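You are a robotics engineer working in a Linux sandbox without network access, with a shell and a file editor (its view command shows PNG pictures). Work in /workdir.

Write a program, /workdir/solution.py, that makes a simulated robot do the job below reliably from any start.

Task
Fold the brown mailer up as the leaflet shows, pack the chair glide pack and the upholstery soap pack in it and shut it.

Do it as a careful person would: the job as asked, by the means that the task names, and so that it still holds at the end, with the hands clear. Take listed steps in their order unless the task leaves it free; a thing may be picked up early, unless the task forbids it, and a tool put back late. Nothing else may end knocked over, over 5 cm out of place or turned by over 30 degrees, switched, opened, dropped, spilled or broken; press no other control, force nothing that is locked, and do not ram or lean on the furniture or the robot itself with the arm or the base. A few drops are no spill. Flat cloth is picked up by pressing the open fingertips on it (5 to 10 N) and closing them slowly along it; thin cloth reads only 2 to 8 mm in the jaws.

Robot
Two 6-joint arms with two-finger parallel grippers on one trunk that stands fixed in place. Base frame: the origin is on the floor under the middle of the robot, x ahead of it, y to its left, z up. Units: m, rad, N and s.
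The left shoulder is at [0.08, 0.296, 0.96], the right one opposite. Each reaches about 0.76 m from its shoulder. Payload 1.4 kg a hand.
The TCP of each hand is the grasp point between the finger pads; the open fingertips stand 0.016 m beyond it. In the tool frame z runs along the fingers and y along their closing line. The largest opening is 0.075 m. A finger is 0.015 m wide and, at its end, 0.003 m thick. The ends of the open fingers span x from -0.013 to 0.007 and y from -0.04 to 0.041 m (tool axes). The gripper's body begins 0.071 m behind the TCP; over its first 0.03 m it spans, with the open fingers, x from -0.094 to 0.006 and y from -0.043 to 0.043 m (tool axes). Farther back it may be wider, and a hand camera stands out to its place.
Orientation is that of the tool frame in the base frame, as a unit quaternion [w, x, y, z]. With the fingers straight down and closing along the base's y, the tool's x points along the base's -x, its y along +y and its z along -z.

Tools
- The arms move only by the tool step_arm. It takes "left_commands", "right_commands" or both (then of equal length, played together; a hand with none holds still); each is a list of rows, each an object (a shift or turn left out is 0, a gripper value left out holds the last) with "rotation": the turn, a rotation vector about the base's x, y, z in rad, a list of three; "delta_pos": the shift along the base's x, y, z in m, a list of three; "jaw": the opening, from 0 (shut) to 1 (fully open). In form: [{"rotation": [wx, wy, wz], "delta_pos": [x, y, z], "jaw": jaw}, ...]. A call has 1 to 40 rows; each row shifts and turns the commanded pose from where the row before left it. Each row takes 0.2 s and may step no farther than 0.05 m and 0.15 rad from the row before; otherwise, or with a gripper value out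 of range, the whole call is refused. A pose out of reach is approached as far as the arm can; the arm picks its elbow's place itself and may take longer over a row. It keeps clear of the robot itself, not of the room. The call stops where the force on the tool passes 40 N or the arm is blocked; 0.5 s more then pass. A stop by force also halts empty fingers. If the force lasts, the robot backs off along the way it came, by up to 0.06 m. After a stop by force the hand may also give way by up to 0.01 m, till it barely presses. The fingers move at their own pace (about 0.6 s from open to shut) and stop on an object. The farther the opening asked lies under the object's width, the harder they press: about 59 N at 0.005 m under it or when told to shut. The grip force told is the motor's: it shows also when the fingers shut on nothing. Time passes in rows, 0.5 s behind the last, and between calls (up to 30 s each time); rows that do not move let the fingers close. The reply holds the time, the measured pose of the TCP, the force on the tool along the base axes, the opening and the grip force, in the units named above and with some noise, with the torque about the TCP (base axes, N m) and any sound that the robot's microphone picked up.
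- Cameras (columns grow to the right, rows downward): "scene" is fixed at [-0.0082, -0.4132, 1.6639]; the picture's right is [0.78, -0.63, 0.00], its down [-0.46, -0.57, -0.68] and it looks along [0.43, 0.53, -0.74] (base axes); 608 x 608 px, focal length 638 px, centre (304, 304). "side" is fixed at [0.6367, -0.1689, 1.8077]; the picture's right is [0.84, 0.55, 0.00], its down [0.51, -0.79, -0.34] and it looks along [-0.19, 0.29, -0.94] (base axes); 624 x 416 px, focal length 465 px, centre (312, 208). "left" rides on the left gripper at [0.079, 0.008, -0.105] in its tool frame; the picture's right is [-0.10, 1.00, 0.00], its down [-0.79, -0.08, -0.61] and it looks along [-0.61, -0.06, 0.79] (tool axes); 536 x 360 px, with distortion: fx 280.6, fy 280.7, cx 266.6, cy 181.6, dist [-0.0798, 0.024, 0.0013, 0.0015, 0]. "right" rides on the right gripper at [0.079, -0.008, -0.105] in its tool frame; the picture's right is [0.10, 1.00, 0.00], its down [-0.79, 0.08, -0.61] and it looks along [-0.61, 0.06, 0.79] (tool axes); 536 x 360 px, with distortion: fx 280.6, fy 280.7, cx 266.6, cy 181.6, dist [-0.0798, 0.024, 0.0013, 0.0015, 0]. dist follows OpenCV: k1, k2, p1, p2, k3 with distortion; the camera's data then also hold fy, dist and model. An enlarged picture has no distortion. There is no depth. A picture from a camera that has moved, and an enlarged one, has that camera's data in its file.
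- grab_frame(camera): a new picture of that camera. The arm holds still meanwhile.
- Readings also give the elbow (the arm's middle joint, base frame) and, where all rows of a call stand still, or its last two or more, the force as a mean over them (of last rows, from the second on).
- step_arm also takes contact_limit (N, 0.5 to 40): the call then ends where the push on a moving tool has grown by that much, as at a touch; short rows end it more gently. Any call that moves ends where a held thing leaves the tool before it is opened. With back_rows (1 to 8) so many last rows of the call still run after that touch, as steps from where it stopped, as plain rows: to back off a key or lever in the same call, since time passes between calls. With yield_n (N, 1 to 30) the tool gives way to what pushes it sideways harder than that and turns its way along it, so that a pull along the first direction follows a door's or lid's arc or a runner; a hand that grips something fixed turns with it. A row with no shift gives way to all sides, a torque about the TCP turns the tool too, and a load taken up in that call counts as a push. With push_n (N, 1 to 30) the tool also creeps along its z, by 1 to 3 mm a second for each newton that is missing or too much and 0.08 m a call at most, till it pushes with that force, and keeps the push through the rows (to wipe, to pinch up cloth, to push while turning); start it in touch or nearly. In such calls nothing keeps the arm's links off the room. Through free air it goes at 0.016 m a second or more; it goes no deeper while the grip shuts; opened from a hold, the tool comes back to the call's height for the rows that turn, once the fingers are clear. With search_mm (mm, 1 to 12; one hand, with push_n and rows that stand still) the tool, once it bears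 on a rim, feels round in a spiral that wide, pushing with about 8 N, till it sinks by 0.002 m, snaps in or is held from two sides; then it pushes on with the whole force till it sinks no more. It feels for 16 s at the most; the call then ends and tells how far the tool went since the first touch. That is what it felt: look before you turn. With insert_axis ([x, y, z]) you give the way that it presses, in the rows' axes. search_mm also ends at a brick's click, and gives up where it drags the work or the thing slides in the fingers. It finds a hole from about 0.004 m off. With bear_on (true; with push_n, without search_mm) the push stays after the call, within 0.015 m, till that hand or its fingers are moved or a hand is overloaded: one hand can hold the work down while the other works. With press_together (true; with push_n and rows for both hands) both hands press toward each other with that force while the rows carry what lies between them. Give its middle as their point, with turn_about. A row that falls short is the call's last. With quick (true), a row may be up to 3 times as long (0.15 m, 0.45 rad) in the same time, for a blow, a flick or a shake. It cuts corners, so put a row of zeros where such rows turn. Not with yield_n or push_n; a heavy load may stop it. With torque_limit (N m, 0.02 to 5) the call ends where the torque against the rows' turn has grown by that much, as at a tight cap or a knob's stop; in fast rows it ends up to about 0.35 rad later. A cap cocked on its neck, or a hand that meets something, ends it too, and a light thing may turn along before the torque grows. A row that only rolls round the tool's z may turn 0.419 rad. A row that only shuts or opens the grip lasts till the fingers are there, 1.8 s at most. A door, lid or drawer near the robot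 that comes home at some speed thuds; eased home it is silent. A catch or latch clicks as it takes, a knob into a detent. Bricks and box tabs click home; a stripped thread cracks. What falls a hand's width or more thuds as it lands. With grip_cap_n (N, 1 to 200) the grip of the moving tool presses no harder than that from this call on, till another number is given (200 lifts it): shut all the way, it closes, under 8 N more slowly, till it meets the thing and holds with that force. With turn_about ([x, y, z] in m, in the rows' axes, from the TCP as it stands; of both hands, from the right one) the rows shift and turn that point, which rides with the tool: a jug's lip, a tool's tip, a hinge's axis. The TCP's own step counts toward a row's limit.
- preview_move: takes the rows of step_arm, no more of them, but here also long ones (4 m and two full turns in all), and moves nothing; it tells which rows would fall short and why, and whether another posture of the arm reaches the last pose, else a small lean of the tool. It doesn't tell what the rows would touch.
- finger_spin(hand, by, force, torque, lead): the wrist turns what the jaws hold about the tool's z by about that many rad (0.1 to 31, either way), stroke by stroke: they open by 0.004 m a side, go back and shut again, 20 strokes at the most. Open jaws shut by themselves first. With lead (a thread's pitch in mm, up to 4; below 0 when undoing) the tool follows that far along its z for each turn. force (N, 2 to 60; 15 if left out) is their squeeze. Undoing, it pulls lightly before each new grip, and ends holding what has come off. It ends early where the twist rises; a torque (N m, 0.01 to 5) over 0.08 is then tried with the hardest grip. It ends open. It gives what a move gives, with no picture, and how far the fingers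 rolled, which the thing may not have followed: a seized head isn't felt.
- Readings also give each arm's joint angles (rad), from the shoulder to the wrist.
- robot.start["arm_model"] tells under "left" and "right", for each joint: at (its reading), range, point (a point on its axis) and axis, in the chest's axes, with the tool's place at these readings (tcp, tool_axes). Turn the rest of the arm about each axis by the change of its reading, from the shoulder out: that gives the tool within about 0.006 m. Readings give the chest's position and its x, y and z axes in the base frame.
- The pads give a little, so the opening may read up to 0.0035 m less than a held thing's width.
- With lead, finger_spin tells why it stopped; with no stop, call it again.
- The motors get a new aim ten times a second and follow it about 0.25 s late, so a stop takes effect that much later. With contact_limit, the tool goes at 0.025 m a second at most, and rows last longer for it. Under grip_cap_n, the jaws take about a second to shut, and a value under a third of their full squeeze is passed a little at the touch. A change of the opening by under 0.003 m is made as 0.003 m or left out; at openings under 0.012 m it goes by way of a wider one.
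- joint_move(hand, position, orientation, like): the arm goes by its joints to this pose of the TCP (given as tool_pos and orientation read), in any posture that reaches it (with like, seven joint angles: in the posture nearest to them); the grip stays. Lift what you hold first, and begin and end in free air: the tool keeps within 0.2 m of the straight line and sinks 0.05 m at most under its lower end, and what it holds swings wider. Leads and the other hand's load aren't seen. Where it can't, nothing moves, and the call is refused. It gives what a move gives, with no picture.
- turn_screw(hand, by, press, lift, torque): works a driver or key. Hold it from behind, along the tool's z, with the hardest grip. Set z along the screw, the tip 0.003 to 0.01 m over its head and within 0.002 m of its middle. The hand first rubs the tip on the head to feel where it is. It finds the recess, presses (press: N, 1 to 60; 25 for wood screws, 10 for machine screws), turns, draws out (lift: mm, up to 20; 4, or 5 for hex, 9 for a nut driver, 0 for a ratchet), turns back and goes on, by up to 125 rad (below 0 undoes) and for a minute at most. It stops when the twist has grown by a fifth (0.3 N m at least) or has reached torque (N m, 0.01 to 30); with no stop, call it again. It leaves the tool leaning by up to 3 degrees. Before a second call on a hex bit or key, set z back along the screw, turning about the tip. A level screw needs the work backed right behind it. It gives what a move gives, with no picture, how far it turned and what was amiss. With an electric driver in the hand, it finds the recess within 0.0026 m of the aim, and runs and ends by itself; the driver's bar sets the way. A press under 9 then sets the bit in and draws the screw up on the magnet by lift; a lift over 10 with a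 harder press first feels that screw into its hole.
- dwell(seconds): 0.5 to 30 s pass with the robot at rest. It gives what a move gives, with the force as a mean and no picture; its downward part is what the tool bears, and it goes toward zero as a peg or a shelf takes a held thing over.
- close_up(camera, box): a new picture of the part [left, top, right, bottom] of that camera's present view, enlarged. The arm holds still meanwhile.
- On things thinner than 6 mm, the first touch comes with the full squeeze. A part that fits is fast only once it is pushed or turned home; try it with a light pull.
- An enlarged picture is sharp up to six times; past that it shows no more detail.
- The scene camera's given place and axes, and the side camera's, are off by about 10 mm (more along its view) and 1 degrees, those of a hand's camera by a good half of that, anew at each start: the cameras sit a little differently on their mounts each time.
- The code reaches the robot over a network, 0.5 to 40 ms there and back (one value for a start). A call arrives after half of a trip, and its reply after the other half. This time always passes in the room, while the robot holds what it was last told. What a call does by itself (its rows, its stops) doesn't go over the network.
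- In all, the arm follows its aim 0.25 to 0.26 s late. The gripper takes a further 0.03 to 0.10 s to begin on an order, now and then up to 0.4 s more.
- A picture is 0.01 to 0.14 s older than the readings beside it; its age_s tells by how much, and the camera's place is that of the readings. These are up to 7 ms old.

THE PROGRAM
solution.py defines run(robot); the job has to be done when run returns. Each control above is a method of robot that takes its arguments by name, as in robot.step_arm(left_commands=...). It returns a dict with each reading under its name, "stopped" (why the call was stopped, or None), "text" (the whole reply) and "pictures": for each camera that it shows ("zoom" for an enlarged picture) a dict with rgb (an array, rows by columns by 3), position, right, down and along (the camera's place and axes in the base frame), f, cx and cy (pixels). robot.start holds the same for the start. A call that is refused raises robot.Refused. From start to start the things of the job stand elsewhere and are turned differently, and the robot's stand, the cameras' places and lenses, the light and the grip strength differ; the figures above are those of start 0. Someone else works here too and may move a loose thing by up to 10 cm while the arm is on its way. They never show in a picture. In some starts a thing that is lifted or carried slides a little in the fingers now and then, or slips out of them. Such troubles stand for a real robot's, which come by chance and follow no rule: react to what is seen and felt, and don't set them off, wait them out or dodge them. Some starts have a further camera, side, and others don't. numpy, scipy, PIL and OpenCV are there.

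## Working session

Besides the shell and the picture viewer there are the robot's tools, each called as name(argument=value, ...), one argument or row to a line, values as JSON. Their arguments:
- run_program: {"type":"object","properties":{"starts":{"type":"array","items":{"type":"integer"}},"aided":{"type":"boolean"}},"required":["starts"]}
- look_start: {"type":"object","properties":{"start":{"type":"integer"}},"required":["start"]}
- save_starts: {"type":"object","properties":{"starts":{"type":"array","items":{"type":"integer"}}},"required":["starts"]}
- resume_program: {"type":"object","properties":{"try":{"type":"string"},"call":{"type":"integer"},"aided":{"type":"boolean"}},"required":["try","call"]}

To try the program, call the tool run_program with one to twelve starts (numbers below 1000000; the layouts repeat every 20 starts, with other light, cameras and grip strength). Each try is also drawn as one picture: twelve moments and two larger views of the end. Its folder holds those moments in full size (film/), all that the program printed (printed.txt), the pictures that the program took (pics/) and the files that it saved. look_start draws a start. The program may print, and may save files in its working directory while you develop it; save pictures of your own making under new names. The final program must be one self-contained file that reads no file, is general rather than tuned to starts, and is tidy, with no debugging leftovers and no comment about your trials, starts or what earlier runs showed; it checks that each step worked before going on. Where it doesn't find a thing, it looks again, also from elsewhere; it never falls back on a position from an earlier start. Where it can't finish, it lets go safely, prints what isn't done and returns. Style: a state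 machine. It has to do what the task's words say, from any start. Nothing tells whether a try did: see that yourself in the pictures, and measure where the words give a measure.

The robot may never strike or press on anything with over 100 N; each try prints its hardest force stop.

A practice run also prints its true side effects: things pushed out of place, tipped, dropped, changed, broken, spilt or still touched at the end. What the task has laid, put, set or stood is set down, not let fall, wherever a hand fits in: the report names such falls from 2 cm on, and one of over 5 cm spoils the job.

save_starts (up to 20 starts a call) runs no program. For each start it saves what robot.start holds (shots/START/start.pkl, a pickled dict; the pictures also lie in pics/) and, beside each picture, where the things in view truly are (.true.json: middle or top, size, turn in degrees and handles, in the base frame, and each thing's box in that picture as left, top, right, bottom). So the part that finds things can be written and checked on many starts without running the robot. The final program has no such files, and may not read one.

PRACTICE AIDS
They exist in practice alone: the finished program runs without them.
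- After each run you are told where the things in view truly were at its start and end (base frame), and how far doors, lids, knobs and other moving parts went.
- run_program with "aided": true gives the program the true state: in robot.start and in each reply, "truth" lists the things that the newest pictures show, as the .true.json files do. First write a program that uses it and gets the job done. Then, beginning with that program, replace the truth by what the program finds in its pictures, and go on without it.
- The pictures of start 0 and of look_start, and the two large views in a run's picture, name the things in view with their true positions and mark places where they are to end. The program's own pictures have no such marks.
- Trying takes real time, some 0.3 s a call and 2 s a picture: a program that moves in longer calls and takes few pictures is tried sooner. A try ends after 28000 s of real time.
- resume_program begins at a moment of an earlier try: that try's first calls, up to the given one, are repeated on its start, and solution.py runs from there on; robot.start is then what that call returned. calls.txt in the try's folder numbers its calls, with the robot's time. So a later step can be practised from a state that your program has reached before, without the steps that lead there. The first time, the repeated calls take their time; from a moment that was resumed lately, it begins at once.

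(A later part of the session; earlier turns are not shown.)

```bash
cd /workdir/dev; cat c7_job.py
```

```text
# ------------------------------------------------------------------ the job

FRONT_END, BACK_END = -1, 1
END = {FRONT_END: "front", BACK_END: "back"}
SWIVELS = (0, 0.5, -0.5)

# The outline of the shut fingers, in millimetres from their tip.
SHUT_FINGERS = np.vstack([np.linspace(a, b, 12) * (1, s, 1) for s in (1, -1) for a, b in (
    ((7, 2, 0), (9, 8, -29)), ((-6, 2, 0), (-34, 8, -29)), ((9, 8, -29), (10, 22, -70)),
    ((-34, 8, -29), (-83, 22, -70)))])


def touching(box, name, u, v, tool, gap=0.0):
    """Where the shut fingertips are when the fingers just touch a panel's outer face, and the way into it."""
    axes = box.frame(name)[0]
    points = SHUT_FINGERS @ (axes.T @ tool).T + (u, v, 0)
    outline = PANELS[name][3].astype(np.float32)
    over = [cv2.pointPolygonTest(outline, (point[0], point[1]), False) >= 0 for point in points]
    return box.on(name, u, v, -points[over, 2].max() - gap), axes[:, 2]


def outer_pad(box, s, u, z, roll, pitch, opening):
    """The pose in which the end of the outer finger's pad is at (u, z), across a side wall."""
    return box.at(s * (u - opening / 2 * cos(roll)), 0, z + opening / 2 * sin(roll)), box.hand(s * roll, pitch)


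def tipped(box, tilt, lift):
    """The mailer with its floor tilted, standing on its front wall's edge, which rises by the angle lift."""
    axes = box.axes @ rot_x(rad(tilt))
    crease = box.at(0, -119 + 62.5 * cos(lift), 62.5 * sin(lift))
    return Mailer(crease + 0.0565 * axes[:, 1], axes, box.angles)


def carried(pose, before, after):
    """Where a hand must be that held the mailer in this pose before it was moved."""
    change = after.axes @ before.axes.T
    return after.centre + change @ (pose[0] - before.centre), change @ pose[1]


def overlooking(tip, tool):
    """The pose short of a grasp from which the hand's camera sees the whole of a pack."""
    return tip + 0.055 * EZ - 0.045 * tool[:, 2] * (1, 1, 0), tool


class Job(Hands):
    """The steps of the job, each with its own motions."""

    def __init__(self, robot):
        super().__init__(robot)
        self.found = self.calibrated = self.pressed = False
        self.locked = set()
        self.slides = 0
        self.packs = [Pack("chair glide pack", (0.085, 0.05, 0.019), "red"),
                      Pack("upholstery soap pack", (0.075, 0.045, 0.018), "purple")]

    def held_creases(self):
        """The creases that the locked side walls hold, which need no measuring."""
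        return [name for name in CREASES for s in self.locked
                if name in END.values() or name.startswith(NAME[s]) and "wing" not in name]

    def check(self, *moved):
        self.look(moved, self.held_creases())

    def expect(self, angles):
        self.box = self.box.bent(angles)

    def site(self, x, beside, turned=0.0):
        """The mailer at that distance from the robot, that far left of the mat's middle and turned to the right."""
        return Mailer(vec(x, self.mat[1] + beside, self.box.centre[2]), rot_z(-rad(90 + turned)), self.box.angles)

    def far_left(self):
        """From 0 to 1: how hard it is for the right hand to reach the mat."""
        return np.interp(self.mat[1], (0.2, 0.3), (0, 1))

    def site_for(self, s):
        """Where the mailer stands while this hand works on its side."""
        if s == LEFT:
            return self.site(WORK_X, -0.08, -4 * self.far_left())
        return self.site(WORK_X, np.clip(0.2 - self.mat[1], -0.07, -0.005))

    def flat_site(self):
        """Where the flat blank has most room; with its right flap raised it can lie farther right."""
        return self.site(min(WORK_X, self.mat[0] - 0.085), -0.07 if self.box.flap(RIGHT) > 30 else -0.015)

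    def lies_at(self, site, slack=1.0):
        return (np.linalg.norm(site.centre - self.box.centre) < 0.016 * np.sqrt(slack)
                and abs(wrap(site.yaw - self.box.yaw)) < 0.08 * slack)

    def slide(self, s, site):
        """Slide the mailer to a site by the wall that this hand holds, and hold it down there."""
        path, start = self.path(s).line(force=np.zeros(3), rows=2), self.box
        grasp = path.tip, path.tool
        rows = np.linalg.norm(site.centre - start.centre) / 0.008 + abs(wrap(site.yaw - start.yaw)) / 0.05
        for f in parts(1 + int(rows)):
            path.line(*carried(grasp, start, start.toward(site, f)), rows=1)
        self.box = Mailer(site.centre, site.axes, start.angles)
        self.go(path.wait(2).line(force=-10 * EZ, rows=2).wait(2))

    def free_hands(self):
        if self.holding:
            for s in list(self.holding):
                self.let_go(s)
            self.check()

    # Finding the blank and laying it ready

    def find(self):
        self.box = None
        for swivel in SWIVELS:
            self.stand_by(swivel)
            for camera in ("left", "right", "scene"):
                view = self.view(camera)
                blank = blank_in_view(find_blank(view, TABLE_GUESS), view)
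                if blank is not None:
                    self.box = Mailer(vec(*blank.centre[:2], TABLE_GUESS), rot_z(blank.yaw))
                    self.sight_blank(3)
                    self.found = True
                    return
        raise Unfinished("the mailer was not found")

    def centred(self):
        """Tell whether the blank lies at its site; if it slides badly, near it will do."""
        return self.lies_at(self.flat_site(), 1 + self.slides // 3)

    def centre(self):
        """Slide the blank to its site under the fingertips: of both hands, or of the left one past a raised flap.

        The card falls behind the fingers, so they aim beyond the site.
        """
        start, site = self.box, self.flat_site()
        distance = np.linalg.norm(site.centre - start.centre) + 0.12 * abs(wrap(site.yaw - start.yaw))
        goal = start.toward(site, 1.18 + 0.004 / distance)
        self.slides += 1
        spots = {s: [(s * 122, 0), (s * 114, 86), (s * 104, 185)] for s in self.arms}
        if start.flap(RIGHT) > 30:
            spots = {LEFT: [(0, 52)]}

        def pose(s, choice, box, height=3):
            spot, lean = choice
            return box.at(*spot, height), leaning_home(self.arms[s], start.toward(goal, 0.5).at(*spot, 0), lean)

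        chosen = {s: easiest(self.arms[s], [(spot, lean) for lean in (12, 24, 36) for spot in spots[s]],
                             lambda choice: [pose(s, choice, box, z) for box in (start, goal) for z in (3, 70)])
                  for s in spots}
        self.fly(*(self.path(s).grip(0).travel(*pose(s, chosen[s], start, 70)) for s in chosen))
        paths = {s: self.path(s).line(*pose(s, chosen[s], start, 15), rows=4).line(*pose(s, chosen[s], start), rows=3)
                 .line(force=-6 * EZ, rows=3) for s in chosen}
        ends = {s: pose(s, chosen[s], goal)[0] for s in chosen}
        for s, path in paths.items():
            path.line(force=-6 * EZ + 3 * (ends[s] - path.tip) / max(np.linalg.norm(ends[s] - path.tip), 0.005), rows=2)
            for f in parts(14):
                path.line(*pose(s, chosen[s], start.toward(goal, f)), rows=1)
        self.box = Mailer(site.centre, site.axes, start.angles)
        self.go(*(path.wait(2) for path in paths.values()))
        lags = {s: (ends[s] - self.arms[s].tip()[0]) * (1, 1, 0) for s in chosen}
        self.go(*(self.path(s).line(ends[s] + lags[s], rows=3).wait(2).line(ends[s], force=-6 * EZ, rows=1)
                  .line(force=np.zeros(3), rows=2).line(ends[s] + 0.07 * EZ, rows=4) for s in chosen))
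        self.look(fixed=CREASES)

    def calibrate_fully(self):
        self.stand_by()
        self.sight_blank(8)
        sighted = self.box
        self.look(fixed=CREASES)
        self.calibrated = np.linalg.norm(self.box.centre - sighted.centre) < 0.005

    # Folding

    def stroke_flap(self, s, stroke):
        """Hold the floor down and move the edge of an inner wall with the pad of the outer finger.

        Each part of the stroke gives the pad's place, its push inward and downward, and the number of rows.
        """
        box = self.box
        if self.holding.get(-s) != "floor":
            self.press(-s, -s * 30, 10)

        def pad(u, z):
            return outer_pad(box, s, u, z, 7, pitch, 45)

        pitch = easiest(self.arms[s], (0, 10, 20, 30), lambda pitch: [
            outer_pad(box, s, u, z, 7, pitch, 45) for u, z in ((229, 0), (135, 40), (200, 100))])
        self.fly(self.path(s).grip(45).swing(*pad(229, 70)))
        path = self.path(s).line(*pad(229, 8)).wait(1)
        for u, z, inward, down, rows in stroke:
            path.line(*pad(u, z), force=box.way(-s * inward, 0, -down), rows=rows)
        self.go(self.backed_out(path, 0.1))

    def crease_flap(self, s):
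        """Lift the edge off the mat and push it inward, so slowly that only the first of two close creases gives."""
        self.stroke_flap(s, [(228, 0, 0, 2.5, 4), (223, 0, 4, 2, 5), (223, -1, 3, 7, 3), (222, -1, 6, 7, 2),
                             (222, 0, 5, 1, 2), (221, 20, 4.2, 0, 2), (213, 46, 4.2, 0.4, 5), (206, 54, 5.2, 1.3, 10),
                             (198, 55, 6.5, 2.2, 16), (184, 63, 3, 1.5, 4), (184, 63, 3, 1.5, 2), (220, 58, 0, 0, 4)])
        self.expect({NAME[s] + " top": 20})
        self.check(NAME[s] + " top")

    def raise_flap(self, s):
        """Reach under the creased inner wall and bend it up, so that it can be taken hold of."""
        arc = [(160 + 63 * cos(angle), 63 * sin(angle) - 20, 2 * (angle < 60), 0, 1)
               for angle in np.linspace(20, 100, 15)]
        self.stroke_flap(s, [(228, 1, 0, 0, 1), *arc, (136, 36, 1.5, 0, 3), (136, 36, 1.5, 0, 8), (165, 42, 0, 0, 3),
                             (207, 36, 0, 0, 4)])
        self.expect({NAME[s] + " top": 55 - self.box.angles[NAME[s] + " inner"]})
        self.slides = 0
        self.let_go(-s)
        self.check(NAME[s] + " top")

    def fold_front_and_back(self):
        """Carry the blank tilted by its left flap, crease the front wall, and swing the back wall over."""
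        start = self.box
        site = self.site(WORK_X - 0.015, -0.075, np.interp(self.mat[1], (0.17, 0.3), (0, 10)))
        goal = self.site_for(LEFT)
        flap = max(start.flap(LEFT), 66)

        def on_flap(box, pitch, off=0.0, angle=flap):
            """The flap is held steeper than it rests, which keeps the wrist over the mat."""
            tool = box.hand(flap - 88, pitch)
            return box.at(-157 - 36 * cos(angle), 15, 1.5 + 36 * sin(angle)) - off * tool[:, 2], tool

        pitch = easiest(self.arms[LEFT], (-2, 4, 10, 16), lambda pitch: [
            on_flap(box, pitch, off) for box in (start, site, goal) for off in (0, 0.05)])
        self.pinch(LEFT, *on_flap(start, pitch, angle=(flap + start.flap(LEFT)) / 2), 58, 0.05, "flap")
        grasp = on_flap(start, pitch)

        def tilt(path, box, angle, lift):
            return path.line(*carried(grasp, start, tipped(box, angle, lift)), rows=1)

        def behind_lid(floor, angle, back, v):
            """The pose of the right hand's shut fingers behind the lid."""
            steep = angle + back
            rise, swing = np.interp(steep, (95, 130), (28, 42)), np.interp(steep, (55, 155), (15, 20))
            roll = np.interp(steep, (55, 155), (20, 70))
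            tool = site.axes @ tool_axes(vec(-cos(rise) * cos(swing), cos(rise) * sin(swing), -sin(rise)),
                                         vec(0, -cos(roll), -sin(roll)))
            return floor.bent({"back": back}).on("lid", 52, v, np.interp(steep, (55, 120, 155), (-14, -7, -3))), tool

        def swing_back(first, last):
            """The fingers stay above the wing till they lie along the lid; then they push nearer to its crease."""
            path = self.path(RIGHT)
            for back in sweep(first, last, 16):
                path.line(*behind_lid(site, 0, back, np.interp(back, (124, 153), (220, 165))), rows=1)
            return path

        left = self.path(LEFT)
        for f in parts(12):
            tilt(left, start.toward(site, f), 30 * f, 30 * f)
        self.box = site
        self.go(left.wait(1))

        pin, tool = site.at(35, -85, 3), site.hand(20, 9, 85)
        self.go(self.come_to(RIGHT, pin - 0.025 * tool[:, 2], tool, 0, 0.055))
        left = self.path(LEFT)
        for f in parts(6):
            tilt(left, site, 30 + 10 * f, 30 - 30 * f)
        self.go(left, self.path(RIGHT).line(pin, rows=6).line(force=-8 * EZ, rows=3).wait(1))
        left = self.path(LEFT)
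        for angle in sweep(40, 55, 8):
            tilt(left, site, angle, 0)
        self.go(left.wait(2))
        self.robot.dwell(seconds=15)
        left = self.path(LEFT)
        for f in parts(5):
            tilt(left, site, 55 - f, 28 * f)
        self.go(left, self.backed_out(self.path(RIGHT).wait(2).line(force=np.zeros(3), rows=2), 0.11).wait(1))

        self.go(self.come_to(RIGHT, *behind_lid(tipped(site, 54, 28), 54, -9, 250), 0, 0.1))
        left, right = self.path(LEFT), self.path(RIGHT)
        for f in parts(16):
            angle, lift = 54 * (1 - f), 28 * max(0, 1 - 2 * f)
            tilt(left, site, angle, lift)
            right.line(*behind_lid(tipped(site, angle, lift), angle, 99 * f - 9, max(220, 250 - 45 * f)), rows=1)
        self.go(left.wait(2), right.wait(2))
        self.go(swing_back(90, 157).wait(2))
        self.robot.dwell(seconds=25)
        right = swing_back(157, 80)
        self.go(right.line(right.tip - 0.09 * right.tool[:, 2]))
        self.rest(RIGHT)
        left = self.path(LEFT)
        for f in parts(8):
            tilt(left, site.toward(goal, f), 0, 0)
        self.go(left.wait(1))
        self.box = goal.bent({"front": 29, "back": 81})
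        self.let_go(LEFT)
        self.check("front", "back")

    def hold_front(self, s):
        """Stand the front wall upright with this hand, slide the mailer to where the other works, and hold it."""
        if self.holding.get(s) == "front wall":
            return
        self.free_hands()

        def pose(box, angle, off=0.0):
            box = box.bent({"front": angle})
            return (box.on("front", s * 50, -84.5, THICK / 2 - off),
                    box.frame("front")[0] @ rot_x(HALF_PI) @ box.axes.T @ box.hand(s * 29, 0, s * 90))

        box, resting = self.box, self.box.angles["front"]
        angle = max(resting, min(resting + 30, 62))
        self.pinch(s, *pose(box, angle, 28 * np.tan(rad(angle - resting))), 41, 0.055, "front wall")
        path = self.path(s).line(*pose(box, angle), rows=3).line(force=-6 * EZ * (angle < 80), rows=2)
        for step in sweep(angle, 91, 6):
            path.line(*pose(box, step))
        self.go(path)
        self.expect({"front": 90})
        self.slide(s, self.site_for(-s))
        self.check()

    def push_over(self, s, name, pose, first, last, force):
        """Push a panel round with the shut fingers, hold it there till its crease has set, and let it come back."""
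        def at(angle, gap=0.0):
            angles, u, v, tool = pose(angle)
< truncated lines 312-541 >
...f.fly(self.path(RIGHT).grip(75).travel(*overlooking(*grasp[:2])))
            expected = pack.centre
            if not pack.locate([self.view("right")], height, lambda point: np.linalg.norm(point - expected) < 0.15):
                self.find_pack(pack)
                continue
            grasp = self.grasp_for(pack, 0.004)
            if grasp and np.linalg.norm(pack.centre - expected) < 0.012:
                break
        else:
            raise Unfinished(f"the {pack.name} cannot be taken hold of")
        tip, tool, lean = grasp
        if np.linalg.norm(turn_of(tool @ arm.tip(planned=True)[1].T)) > 0.3:
            self.fly(self.path(RIGHT).travel(*overlooking(tip, tool)))
        self.take(pack, tip, tool)
        self.go(self.path(RIGHT).line(tip + 0.055 * EZ))
        return lean

    def take(self, pack, tip, tool):
        """Lower the open fingers round a pack, shut them, and check that they hold it by its width."""
        self.go(self.path(RIGHT).line(tip + 0.025 * EZ, tool).line(tip, speed=0.03).wait(2))
        self.go(self.path(RIGHT).grip(0, 7), grip_cap_n=30)
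        self.holding[RIGHT], pack.taken_at = pack, (tip, tool)
        if abs(self.arms[RIGHT].width + 0.001 - pack.size[1]) > 0.005:
            raise Unfinished(f"the {pack.name} was missed")

    def set_down(self, pack, tip, tool):
        """Lower the held pack till it bears on the mailer's floor, and let go of it."""
        path = self.path(RIGHT).line(tip + 0.012 * EZ, tool)
        self.go(path.wait(2))
        tip = tip + np.clip(path.tip - self.arms[RIGHT].tip()[0], -0.006, 0.006) * (0.7, 0.7, 0)
        path = self.path(RIGHT).line(tip, speed=0.02).line(force=-1.5 * EZ, rows=2).wait(1)
        self.go(path.line(force=np.zeros(3), rows=1).line(path.tip + 0.001 * EZ))
        self.go(self.path(RIGHT).grip(1000 * pack.size[1] + 9, 5))
        del self.holding[RIGHT]

    def lies_inside(self, pack, u, roll):
        """Look down into the mailer and tell whether a pack lies on its floor."""
        box = self.box
        self.fly(self.path(RIGHT).line(box.at(u, -6, 105), box.hand(roll, 31), speed=0.08).grip(75, 2))
        view = self.view("right")
        return pack.locate([view.hide(box.walls_toward(view.place))], box.centre[2] + THICK / 1000,
                           lambda point: np.all(np.abs(box.local(point)[:2]) < (85, 60)))

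    def stow(self, pack, u, roll):
        """Set a pack down on the mailer's floor, clear of where the wings and the tuck flap come in."""
        self.make_room()
        box = self.box
        if pack.taken_at is None or not self.lies_inside(pack, u, roll):
            lean = self.pick(pack)
            pitch = np.clip(lean, 29, 36 - roll / 4)
            tool, z = box.hand(roll, pitch), 7 + 40 * sin(abs(lean - pitch)) + 25 * sin(roll)
            path = self.path(RIGHT).travel(box.at(225, -8, z + 85), tool)
            self.go(path.line(box.at(u, 0, z + 80), speed=0.1).wait(2))
            self.set_down(pack, box.at(u, 5, z), tool)
        pack.packed = self.lies_inside(pack, u, roll)
        corners = box.local(pack.corners())
        if pack.packed and (np.abs(corners[:, 0]).max() > 80 or corners[:, 1].min() < -51):
            skew = wrap(2 * (pack.yaw - box.yaw - HALF_PI)) / 2
            tool, z = box.hand(roll, 32), 8 + 25 * sin(roll)
            self.go(self.path(RIGHT).grip(1000 * pack.size[1] + 14, 2))
            self.take(pack, box.at(*box.local(pack.centre)[:2] + (0, 3), z), rot_z(np.clip(skew, -0.3, 0.3)) @ tool)
            self.set_down(pack, box.at(u, 5, z), tool)
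            pack.packed = self.lies_inside(pack, u, roll)
        self.fly(self.path(RIGHT).line(box.at(195, -20, 135), speed=0.12))
        self.check()

    # Shutting

    def hold_side(self, s, site=None):
        """Take a side wall between the fingers, slide the mailer to its site and hold it down."""
        if self.holding.get(s) == "side wall":
            return
        self.free_hands()
        self.pinch(s, self.box.at(s * 89.8, -17, 43), self.box.hand(s * 2, 40), 38, 0.052, "side wall", 0.006, 0.013)
        self.slide(s, site or (self.site_for(LEFT) if s == RIGHT else self.site(WORK_X, -0.08)))
        self.check()

    def fold_tuck(self):
        self.hold_side(LEFT)
        start = self.box

        def pose(tuck, lid):
            box = start.bent({"tuck": tuck, "lid": lid})
            return (box.on("tuck", 48, 259.5),
                    box.frame("tuck")[0] @ tool_axes(-vec(sin(65), cos(65), 0), vec(cos(65), -sin(65), 0)))

        tuck, lid = start.angles["tuck"], start.angles["lid"]
        self.pinch(RIGHT, *pose(tuck, lid), 52, 0.07, "tuck flap")
        path = self.path(RIGHT)
        for f in parts(12):
            path.line(*pose(tuck + f * (105 - tuck), lid + f * (-25 - lid)))
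        self.go(path.wait(2))
        self.robot.dwell(seconds=15)
        path = self.path(RIGHT)
        for f in parts(6):
            path.line(*pose(105 - 45 * f, 25 * f - 25))
        self.go(path.wait(1).grip(38, 4).line(path.tip - 0.07 * path.tool[:, 2]), may_lose=True)
        del self.holding[RIGHT]
        self.expect({"tuck": 58, "lid": 0})
        self.check("tuck")

    def fold_wing(self, s):
        self.hold_side(-s)
        name, box = NAME[s] + " wing", self.box

        def pose(angle):
            tool = box.hand(s * np.interp(angle, (0, 160), (46, 55)), np.interp(angle, (0, 90, 160), (10, 35, 50)))
            return {name: angle}, s * 121, 182, tool

        first = box.angles[name] - 4
        self.push_over(s, name, pose, first, 162, lambda angle: 2.3 * min(1, (angle - first) / 20))
        self.expect({name: 88})
        self.check(name)

    def shut(self):
        """Straddle lid and tuck flap with one hand, bring the flap in behind the front wall, and press the lid home."""
        self.free_hands()
        box, arm = self.box, self.arms[LEFT]
        # One finger of the right hand bears on the side wall, clear of the lid; the other hangs outside.
        top, tool = box.at(96, 0, 60.5), box.hand(45, 15)
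        path = self.come_to(RIGHT, top + 0.015 * EZ, tool, 16, 0.05)
        self.go(path.line(top, rows=4).line(force=-14 * EZ, rows=3).wait(1))
        self.holding[RIGHT] = "wall's top"

        def tool_at(pitch):
            return box.axes @ rot_x(rad(pitch)) @ box.axes.T @ box.hand(-22, 0, -90)

        def straddle(lid, tuck, down, pitch, slack):
            bent, across = box.bent({"lid": lid, "tuck": tuck}), box.way(0, cos(pitch), sin(pitch))
            front, normal = bent.on("tuck", 0, 229.5 + down, 0), bent.frame("lid")[0][:, 2]
            opening = np.clip(1000 * (bent.on("lid", 0, 0, 0) - front) @ normal / (across @ normal) + slack, 10, 72)
            return front + across * opening / 2000, tool_at(pitch), opening

        def on_lid(lid, along, opening, pitch):
            rear = box.bent({"lid": lid}).on("lid", 0, 119.4 + along, 0)
            return rear - box.way(0, cos(pitch), sin(pitch)) * opening / 2000, tool_at(pitch), opening

        def follow(offset, tip, tool, opening, down):
            """Go on to a pose; give the offset that makes up for how far the hand was pushed off it."""
            self.go(self.path(LEFT).grip(opening).line(tip + offset, tool, force=-down * EZ, rows=3).wait(1),
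                    may_lose=True)
            return np.clip(0.85 * offset + 0.6 * (tip - arm.tip()[0]), -0.025, 0.025)

        # Each stage: lid, tuck flap, the front finger's place on it, pitch, slack in the jaws, and the push down.
        # Once both fingertips bear on the card, the hand rolls with the lid so that they need not slide.
        stages = np.array([(box.angles["lid"], box.angles["tuck"], 33, 6, 18, 0), (7, 88, 33, 5, 18, 3),
                           (9, 102, 35, 3, 13, 3.5), (12, 109, 38, 3, 1, 4), (22, 119, 44, 3, -1, 5.5),
                           (35, 122, 44, 8, -1, 5), (51, 123, 44, 21, -1, 4), (66, 123, 43, 35, -1, 3.5)])
        tip, tool, opening = straddle(*stages[0, :5])
        above = tip + 0.023 * EZ
        self.fly(self.path(LEFT).grip(opening).swing(above + box.way(-0.1, 0, 0), tool).line(above))
        offset = np.zeros(3)
        for before, after in zip(stages, stages[1:]):
            for stage in before + np.outer(parts(3), after - before):
                offset = follow(offset, *straddle(*stage[:5]), stage[5])
        for stage in ((71, 69, 45, 24), (72, 69, 54, 14), (74, 68, 66, 7), (79, 66, 72, 5), (85, 64, 72, 5),
                      (90, 64, 72, 5)):
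            offset = follow(offset, *on_lid(*stage), 4.5)
        self.go(self.path(LEFT).line(force=-5 * EZ, rows=2).wait(3))
        self.robot.dwell(seconds=20)
        path = self.path(LEFT).line(force=np.zeros(3), rows=2)
        self.go(path.line(path.tip + 0.09 * EZ), may_lose=True)
        self.expect({"lid": 90, "tuck": 89, "left wing": 89, "right wing": 89})
        self.let_go(RIGHT)
        self.check_lid()

    def check_lid(self):
        """Measure the lid; where it seems to have sunk between the walls, it is shut."""
        self.check("lid")
        self.expect({"lid": min(self.box.angles["lid"], 90)})

    def press_lid(self):
        """Press the lid the rest of the way down, near its front edge."""
        top, tool = self.box.on("lid", 0, 212, 0), self.box.hand(-20, 15)
        path = self.come_to(LEFT, top + 0.008 * EZ, tool, 0, 0.06).line(self.box.at(0, -36, 64), force=-6 * EZ, rows=8)
        self.go(path.wait(2))
        self.robot.dwell(seconds=20)
        self.go(self.backed_out(self.path(LEFT).line(force=np.zeros(3), rows=2), 0.14))
        self.expect({"lid": 90})
        self.check_lid()
        self.pressed = True

    # After a step has failed

    def withdraw(self):
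        """Let go of everything, setting a pack down first, and take both hands up."""
        for s in sorted(self.arms, key=lambda s: s in self.holding):
            arm, held = self.arms[s], self.holding.pop(s, None)
            if isinstance(held, Pack) and arm.width > 0.015:
                self.put_back(*held.taken_at)
            arm.give_in()
            self.go(self.path(s).wait(3), may_lose=True)
            path = self.path(s).grip(1000 * arm.width + 20, 4)
            if path.tip[2] < TABLE_GUESS + 0.12:
                path.reachable_part(path.tip - path.tool[:, 2] * 0.11)
            self.go(path, may_lose=True)

    def put_back(self, tip, tool):
        """Set the held pack down where it was taken from."""
        path = self.path(RIGHT)
        if np.linalg.norm((path.tip - tip)[:2]) > 0.05:
            path.reachable_part(vec(*path.tip[:2], tip[2] + 0.09)).travel(tip + 0.055 * EZ, tool)
        self.go(path.line(tip + 0.012 * EZ, tool).line(tip, speed=0.02).wait(2), may_lose=True)

    def search(self):
        """Look for the mailer from farther away, from one place after the other, and measure it anew."""
        loose = [name for name in CREASES if name not in self.held_creases() and "inner" not in name]
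        last = self.box
        for swivel in SWIVELS:
            self.stand_by(swivel)
            self.box = find_nearby(last, [self.view(NAME[s]) for s in self.arms])
            if attempt(self, "look again", partial(self.check, *loose)):
                return
            self.box = last
        raise Unfinished("the mailer was lost from sight")

    def recover(self):
        self.withdraw()
        if self.calibrated:
            self.search()
        else:
            self.found = False


class State:
    """A state of the job: what is done in it, when it is over, and the state to go back to if it fails."""

    def __init__(self, name, act, is_over, back_to=None, tries=3):
        self.name, self.act, self.is_over = name, act, is_over
        self.back_to, self.tries = back_to or name, tries


def make_states(job):
    def bent(name, least):
        return lambda: job.box.angles[name] >= least

    def flap_bent(s, least):
        return lambda: job.box.flap(s) >= least

    def first_folds(s):
        crease = State(f"crease the {NAME[s]} flap", partial(job.crease_flap, s), flap_bent(s, 12), tries=8)
        lift = State(f"raise the {NAME[s]} flap", partial(job.raise_flap, s), flap_bent(s, 42), crease.name, 4)
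        return [crease, lift]

    states = [State("find the mailer", job.find, lambda: job.found, tries=5),
              State("lay it ready", job.centre, job.centred, "find the mailer", 5),
              State("calibrate", job.calibrate_fully, lambda: job.calibrated and job.centred(), "find the mailer"),
              *first_folds(RIGHT),
              State("make room on the left", job.centre, job.centred, tries=4),
              *first_folds(LEFT),
              State("fold the front and back walls", job.fold_front_and_back, bent("back", 55))]
    for s in (LEFT, RIGHT):
        side = NAME[s]
        states += [State(f"fold the {side} {END[end]} ear", partial(job.fold_ear, s, end),
                         bent(f"{side} {END[end]} ear", 78)) for end in (BACK_END, FRONT_END)]
        states += [State(f"fold the {side} flap", partial(job.fold_flap, s), flap_bent(s, 88)),
                   State(f"stand the back wall up for the {side} wall", partial(job.straighten_back, s),
                         bent("back", 79)),
                   State(f"lock the {side} wall", partial(job.roll_side, s), lambda s=s: s in job.locked,
                         f"fold the {side} back ear", 5)]
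    states += [State(f"pack the {pack.name}", partial(job.stow, pack, u, roll), lambda pack=pack: pack.packed, tries=5)
               for pack, u, roll in zip(job.packs, (-37, 27), (12, 0))]
    return states + [State("fold the left wing", partial(job.fold_wing, LEFT), bent("left wing", 78)),
                     State("fold the tuck flap", job.fold_tuck, bent("tuck", 45)),
                     State("fold the right wing", partial(job.fold_wing, RIGHT), bent("right wing", 78)),
                     State("shut the lid", job.shut, bent("lid", 70), "fold the left wing"),
                     State("press the lid home", job.press_lid, lambda: job.pressed and job.box.angles["lid"] >= 84)]


def attempt(job, name, act):
    """Do something; tell whether it ran to its end."""
    try:
        act()
    except (Unfinished, job.robot.Refused) as trouble:
        print(f"{name}: {trouble}")
        return False
    return True


def work(job, states, index=0):
    """Go through the states; give those that are left undone."""
    names = [state.name for state in states]
    while index < len(states):
        state = states[index]
        if state.is_over():
            index += 1
            continue
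        if not state.tries:
            break
        state.tries -= 1
        job.enter(state, index)
        if not (attempt(job, state.name, state.act) or any(attempt(job, "recover", job.recover) for _ in range(3))):
            break
        if not state.is_over():
            index = names.index(state.back_to)
    return names[index:]
```

```bash
cd /workdir/dev; sed -n 305,545p c7_job.py
```

```text
        self.slide(s, self.site_for(-s))
        self.check()

    def push_over(self, s, name, pose, first, last, force):
        """Push a panel round with the shut fingers, hold it there till its crease has set, and let it come back."""
        def at(angle, gap=0.0):
            angles, u, v, tool = pose(angle)
            tip, inward = touching(self.box.bent(angles), name, u, v, tool, gap)
            return tip, tool, inward

        tip, tool, _ = at(first - 4, 8)
        path = self.come_to(s, tip, tool, 0, 0.04)
        for angle in sweep(first, last, int((last - first) / 7)):
            tip, tool, inward = at(angle)
            path.line(tip, tool, force=force(angle) * inward)
        self.go(path.wait(2))
        self.robot.dwell(seconds=15)
        path, free = self.path(s), 0.65 * (last - 12) - 5
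        for angle in sweep(last, free + 3, 5):
            tip, tool, inward = at(angle)
            path.line(tip, tool, force=force(last) * inward * max(0, angle - free - 15) / 60)
        self.go(self.backed_out(path.line(at(free, 6)[0]), max(0.11, path.tip[2] - self.box.centre[2] + 0.03)))

    def brace_back(self, s):
        """Press the floor with this hand so that its body keeps the loose back wall from tipping forward."""
        if not self.lies_at(self.site_for(-s), 4):
            self.hold_front(s)
        if self.holding.get(s) != "floor":
            self.free_hands()
            self.press(s, s * 30, 10, [(25, 20)])

    def fold_ear(self, s, end):
        if end == BACK_END and not self.locked:
            self.brace_back(-s)
        else:
            self.hold_front(-s)
        name, box = f"{NAME[s]} {END[end]} ear", self.box
        back = box.angles["back"]

        def front_pose(angle):
            tool = box.hand(s * 15, np.interp(angle, (0, 70, 150), (21, 18, 12)))
            return {name: angle}, s * np.interp(angle, (0, 60), (130.3, 126.3)), -90.5, tool

        def back_pose(angle):
            """The hand winds between the wing and the flap, and a loose back wall gives way to it."""
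            roll, pitch, spin, loaded = (np.interp(angle, (-4, 10, 25, 45, 70, 160), values) for values in (
                (42, 40, 36, 32, 16, 18), (14, 11, 26, 32, 46, 45),
                (12, -8, -13, -14, -13, 0), (81, 81, 81, 81, 80, 60)))
            wall = back if self.locked else np.interp(angle - box.angles[name], (0, 10), (back, loaded))
            return ({name: angle, "back": wall}, s * np.interp(angle, (0, 60), (130.3, 126.3)), 90.5,
                    box.hand(s * roll, pitch, s * spin))

        first = max(0, box.angles[name] - 5)
        self.push_over(s, name, back_pose if end == BACK_END else front_pose, first, 160,
                       lambda angle: 1.5 * min(1, (angle - first) / 20))
        self.expect({name: 90, "back": back if self.locked or end == FRONT_END else 65})
        if self.holding[-s] == "floor":
            self.let_go(-s)
        self.check(name, *[NAME[s] + " wing"] * (end == BACK_END))

    def fold_flap(self, s):
        self.hold_front(-s)
        top, inner, box = NAME[s] + " top", NAME[s] + " inner", self.box
        first, kink = box.flap(s), box.angles[inner]

        def pose(angle):
            return ({top: angle - kink, inner: kink}, s * 205, 0,
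                    box.hand(s * np.interp(angle, (50, 100, 160), (24, 10, 8)), 25))

        self.push_over(s, inner, pose, first, 168, lambda angle: 3 * min(1, (angle - first) / 70))
        self.expect({top: 102 - kink})
        self.check(top)

    def straighten_back(self, s):
        """Nudge the lid forward till the back wall stands upright."""
        self.hold_front(-s)
        box, tool = self.box, self.box.hand(s * 55, 22, s * 70)

        def behind(angle, gap):
            return box.bent({"back": angle}).on("lid", s * 64, 238, -gap)

        self.fly(self.path(s).swing(box.at(s * 160, 0, 200), tool))
        path = self.come_to(s, behind(box.angles["back"], 20), tool, 0, 0.05)
        for angle in np.linspace(box.angles["back"], 98, 6):
            path.line(behind(angle, 12))
        path.wait(5).line(behind(76, 16))
        self.go(path.line(path.tip - 0.06 * tool[:, 2]))
        self.expect({"back": 83})
        self.check("back")

    def tip_up(self, s):
        """Tip the mailer by its front wall till a finger fits under this side wall; give where that wall ends."""
        box, holder = self.box, self.arms[-s]
        first, axes = holder.tip()
        end = start = box.on(NAME[s] + " outer", s * 157, 0, 0)
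        for _ in range(3):
            missing = 21 - box.local(end)[2]
            if missing > 4:
                path = self.path(-s).line(force=-3 * EZ, rows=2)
                self.go(path.swivel(box.at(-s * 93, 0, 0), box.way(0, -s * missing / 250, 0), 3).wait(2))
                tip, tool = holder.tip()
                end = tip + tool @ axes.T @ (start - first)
        return box.local(end)[::2] * (s, 1)

    def roll_side(self, s):
        """Raise a side wall over its ears, roll the inner wall down inside, and squeeze till the tabs lock."""
        self.hold_front(-s)
        box, side = self.box, NAME[s]
        held, force = self.arms[-s].tip(planned=True), self.arms[-s].force

        def pad(u, z, roll, opening):
            return outer_pad(box, s, u, z, roll, 28, opening)

        def behind_wall(angle, gap=0):
            out, reach = np.interp(angle, (15, 45), (7, 2.5)) + gap, np.interp(angle, (45, 90), (50, 48))
            u, z = reach * cos(angle) + out * sin(angle), reach * sin(angle) - out * cos(angle)
            return pad(93.3 + u, THICK / 2 + z, 45, 75)

        first = box.angles[side + " outer"]
        if first < 25:
            u, z = self.tip_up(s)
            self.go(self.come_to(s, *pad(u + 19 - z, 8, 45, 75), 75, 0.09).line(*pad(u - 8, 8, 45, 75), rows=3).wait(1))
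        else:
            self.go(self.come_to(s, *behind_wall(first, 7), 75, 0.09))
        path = self.path(s)
        for angle in sweep(max(first, 15), 90, 13):
            path.line(*behind_wall(angle), force=2 * box.way(-s * sin(angle), 0, cos(angle)))
        self.go(path.wait(2), self.path(-s).wait(3).line(*held, force=force, rows=4), may_lose=True)
        if np.linalg.norm(self.arms[s].tip()[0] - path.tip) > 0.022:
            raise Unfinished(f"the {side} wall does not rise")
        path = self.path(s)
        for roll, opening in ((37, 70), (29, 64), (21, 58), (14, 54), (9, 50)):
            path.grip(opening).line(*pad(95.5, 50, roll, opening))
        path.wait(3)
        for z, opening, roll, down, rows in ((50, 50, 7, 3, 2), (42, 49, 6, 5, 2), (34, 48, 5, 6, 2), (26, 46, 4, 7, 3),
                                             (18, 44, 3, 6.5, 3), (10, 42, 2, 5.5, 3)):
            path.grip(opening).line(*pad(95.5, z - opening * sin(roll), roll, opening),
                                    force=box.way(-s * 1.5, 0, -down), rows=rows)
        self.go(path.wait(3), may_lose=True)
        self.heard = ""
        self.go(self.path(s).line(force=-2 * EZ, rows=2).grip(27).line(*pad(95.5, 15, 1, 27), rows=3).wait(1),
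                may_lose=True)
        self.go(self.path(s).grip(0).line(*pad(95.5, 15, 1, 10), force=np.zeros(3), rows=2).wait(6), may_lose=True)
        doubled = 0.006 < self.arms[s].width < 0.012
        # The pad's friction draws the inner wall down, so that its tabs sink into the slots.
        self.go(self.path(s).wait(3).line(*pad(95.5, 4, 1, 10), force=-14 * EZ, rows=6).wait(3),
                grip_cap_n=5, may_lose=True)
        self.go(self.path(s).line(force=-5 * EZ, rows=3).wait(12).line(force=np.zeros(3), rows=3),
                grip_cap_n=1, may_lose=True)
        self.go(self.path(s).grip(26, 5), may_lose=True)
        self.go(self.backed_out(self.path(s), 0.12), grip_cap_n=FULL_GRIP, may_lose=True)
        if doubled and "click" not in self.heard:
            top, tool = box.at(s * 88, 0, 67), box.hand(s * 20, 20)
            path = self.come_to(s, top + 0.012 * EZ, tool, 0, 0.03).line(top, rows=4).line(force=-14 * EZ, rows=3)
            self.go(path.wait(5).line(force=np.zeros(3), rows=2).grip(14, 3).line(top + 0.05 * EZ))
        self.expect({side + " outer": 89.6, side + " top": 84, side + " inner": 95.5, side + " front ear": 90,
                     side + " back ear": 90, "front": 90, "back": 89.5})
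        if doubled and "click" in self.heard:
            self.locked.add(s)
            self.check()
        else:
            self.check(side + " outer", side + " inner", side + " top", "back")

    # Packing

    def make_room(self):
        """Stand the folded mailer where the right hand reaches into it, and let go of it."""
        far = self.far_left()
        goal = self.site(WORK_X - 0.02 * far, -0.08 - 0.03 * far, -28 * far)
        if not self.lies_at(goal):
            if LEFT in self.holding:
                self.slide(LEFT, goal)
            else:
                self.hold_side(RIGHT, goal)
        self.free_hands()

    def find_pack(self, pack):
        """Look for a pack on the table beside the mat, from one place after the other."""
        height, arm = self.box.centre[2], self.arms[RIGHT]

        def outside(point):
            return np.any(np.abs(self.box.local(point)[:2]) > (95, 60)) and point[1] < self.mat[1] + 0.245

        for x, beside, heading in ((-0.06, -0.36, 0), (-0.06, -0.46, 0.2), (-0.08, -0.3, -0.6), (-0.12, -0.3, 0.6)):
            tip = vec(np.clip(self.mat[0] + x, 0.33, 0.47), self.mat[1] + beside, height + 0.19)
            tool = easiest(arm, [rot_z(heading) @ rot_y(-rad(lean)) @ DOWN for lean in (10, 20, 30)],
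                           lambda tool: [(tip, tool)])
            self.fly(self.path(RIGHT).grip(75).travel(tip, tool).wait(1))
            if pack.locate([self.view("right")], height, outside):
                return
        self.rest(RIGHT)
        if not pack.locate([self.view(camera) for camera in ("left", "scene")], height, outside):
            raise Unfinished(f"the {pack.name} was not found")

    def grasp_for(self, pack, least_room):
        """The pose in which the hand best takes a pack by its long sides and its lean along the pack, or None."""
        best = np.inf, None
        leans = (32, 27, 36, 22, 39, 42, 45, 47)
        for lean, across, half_turn in product(leans, (0, 4, -4, 8, -8, 12, -12), (0, np.pi)):
            tool = pack.axes @ rot_z(half_turn) @ rot_x(rad(across)) @ rot_y(-rad(lean)) @ DOWN
            tip = pack.centre + EZ * (0.033 * sin(abs(across)) - 0.0025) + 0.005 * tool[:, 2] * (1, 1, 0)
            places = tip, tip + 0.05 * EZ, overlooking(tip, tool)[0]
            room = min(room_at(self.arms[RIGHT], place, tool) for place in places)
            camera = self.box.local(tip + tool @ vec(0.09, 0, -0.13))
            cost = abs(lean - 32) + 2 * max(0, lean - 35) + 1.5 * abs(across) + 330 * max(0, 0.036 - room)
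            if room > least_room and cost < best[0] and np.any(np.abs(camera[:2]) > (175, 100)):
                best = cost, (tip, tool, lean)
        return best[1]

    def turn_pack(self, pack):
        """Push the nearer end of a pack round, so that it points more toward the right shoulder."""
        arm = self.arms[RIGHT]
        home = (arm_root(arm.hand) - pack.centre) * (1, 1, 0)
        along, across = (axis * np.sign(axis @ home) for axis in pack.axes.T[:2])
        first = pack.centre + 0.36 * pack.size[0] * along - (pack.size[1] / 2 + 0.012) * across - 0.001 * EZ
        pivot = pack.centre - 0.04 * along
        way = [pivot + turn(rad(angle) * np.cross(along, across)) @ (first - pivot) for angle in range(0, 36, 7)]
        tool = easiest(arm, [leaning_home(arm, first, lean) for lean in (20, 26, 32, 38, 44)],
                       lambda tool: [(first - 0.012 * across + height * EZ, tool) for height in (0, 0.05)])
        self.fly(self.path(RIGHT).grip(0).travel(first - 0.012 * across + 0.05 * EZ, tool))
        path = self.path(RIGHT).line(first - 0.012 * across, speed=0.05)
        for point in way:
            path.line(point, speed=0.03)
        self.go(path.wait(2).line(way[-2]).line(path.tip + 0.06 * EZ))

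    def pick(self, pack):
        """Take a pack up; give the lean of the hand that holds it."""
        arm, height = self.arms[RIGHT], self.box.centre[2]
        self.find_pack(pack)
        for _ in range(6):
            crosswise = abs(pack.axes[:, 0] @ unit((pack.centre - arm_root(arm.hand)) * (1, 1, 0))) < 0.8
            grasp = self.grasp_for(pack, 0.025 if crosswise else 0.004)
            if grasp is None:
                self.turn_pack(pack)
                self.find_pack(pack)
                continue
            self.fly(self.path(RIGHT).grip(75).travel(*overlooking(*grasp[:2])))
            expected = pack.centre
            if not pack.locate([self.view("right")], height, lambda point: np.linalg.norm(point - expected) < 0.15):
                self.find_pack(pack)
                continue
```

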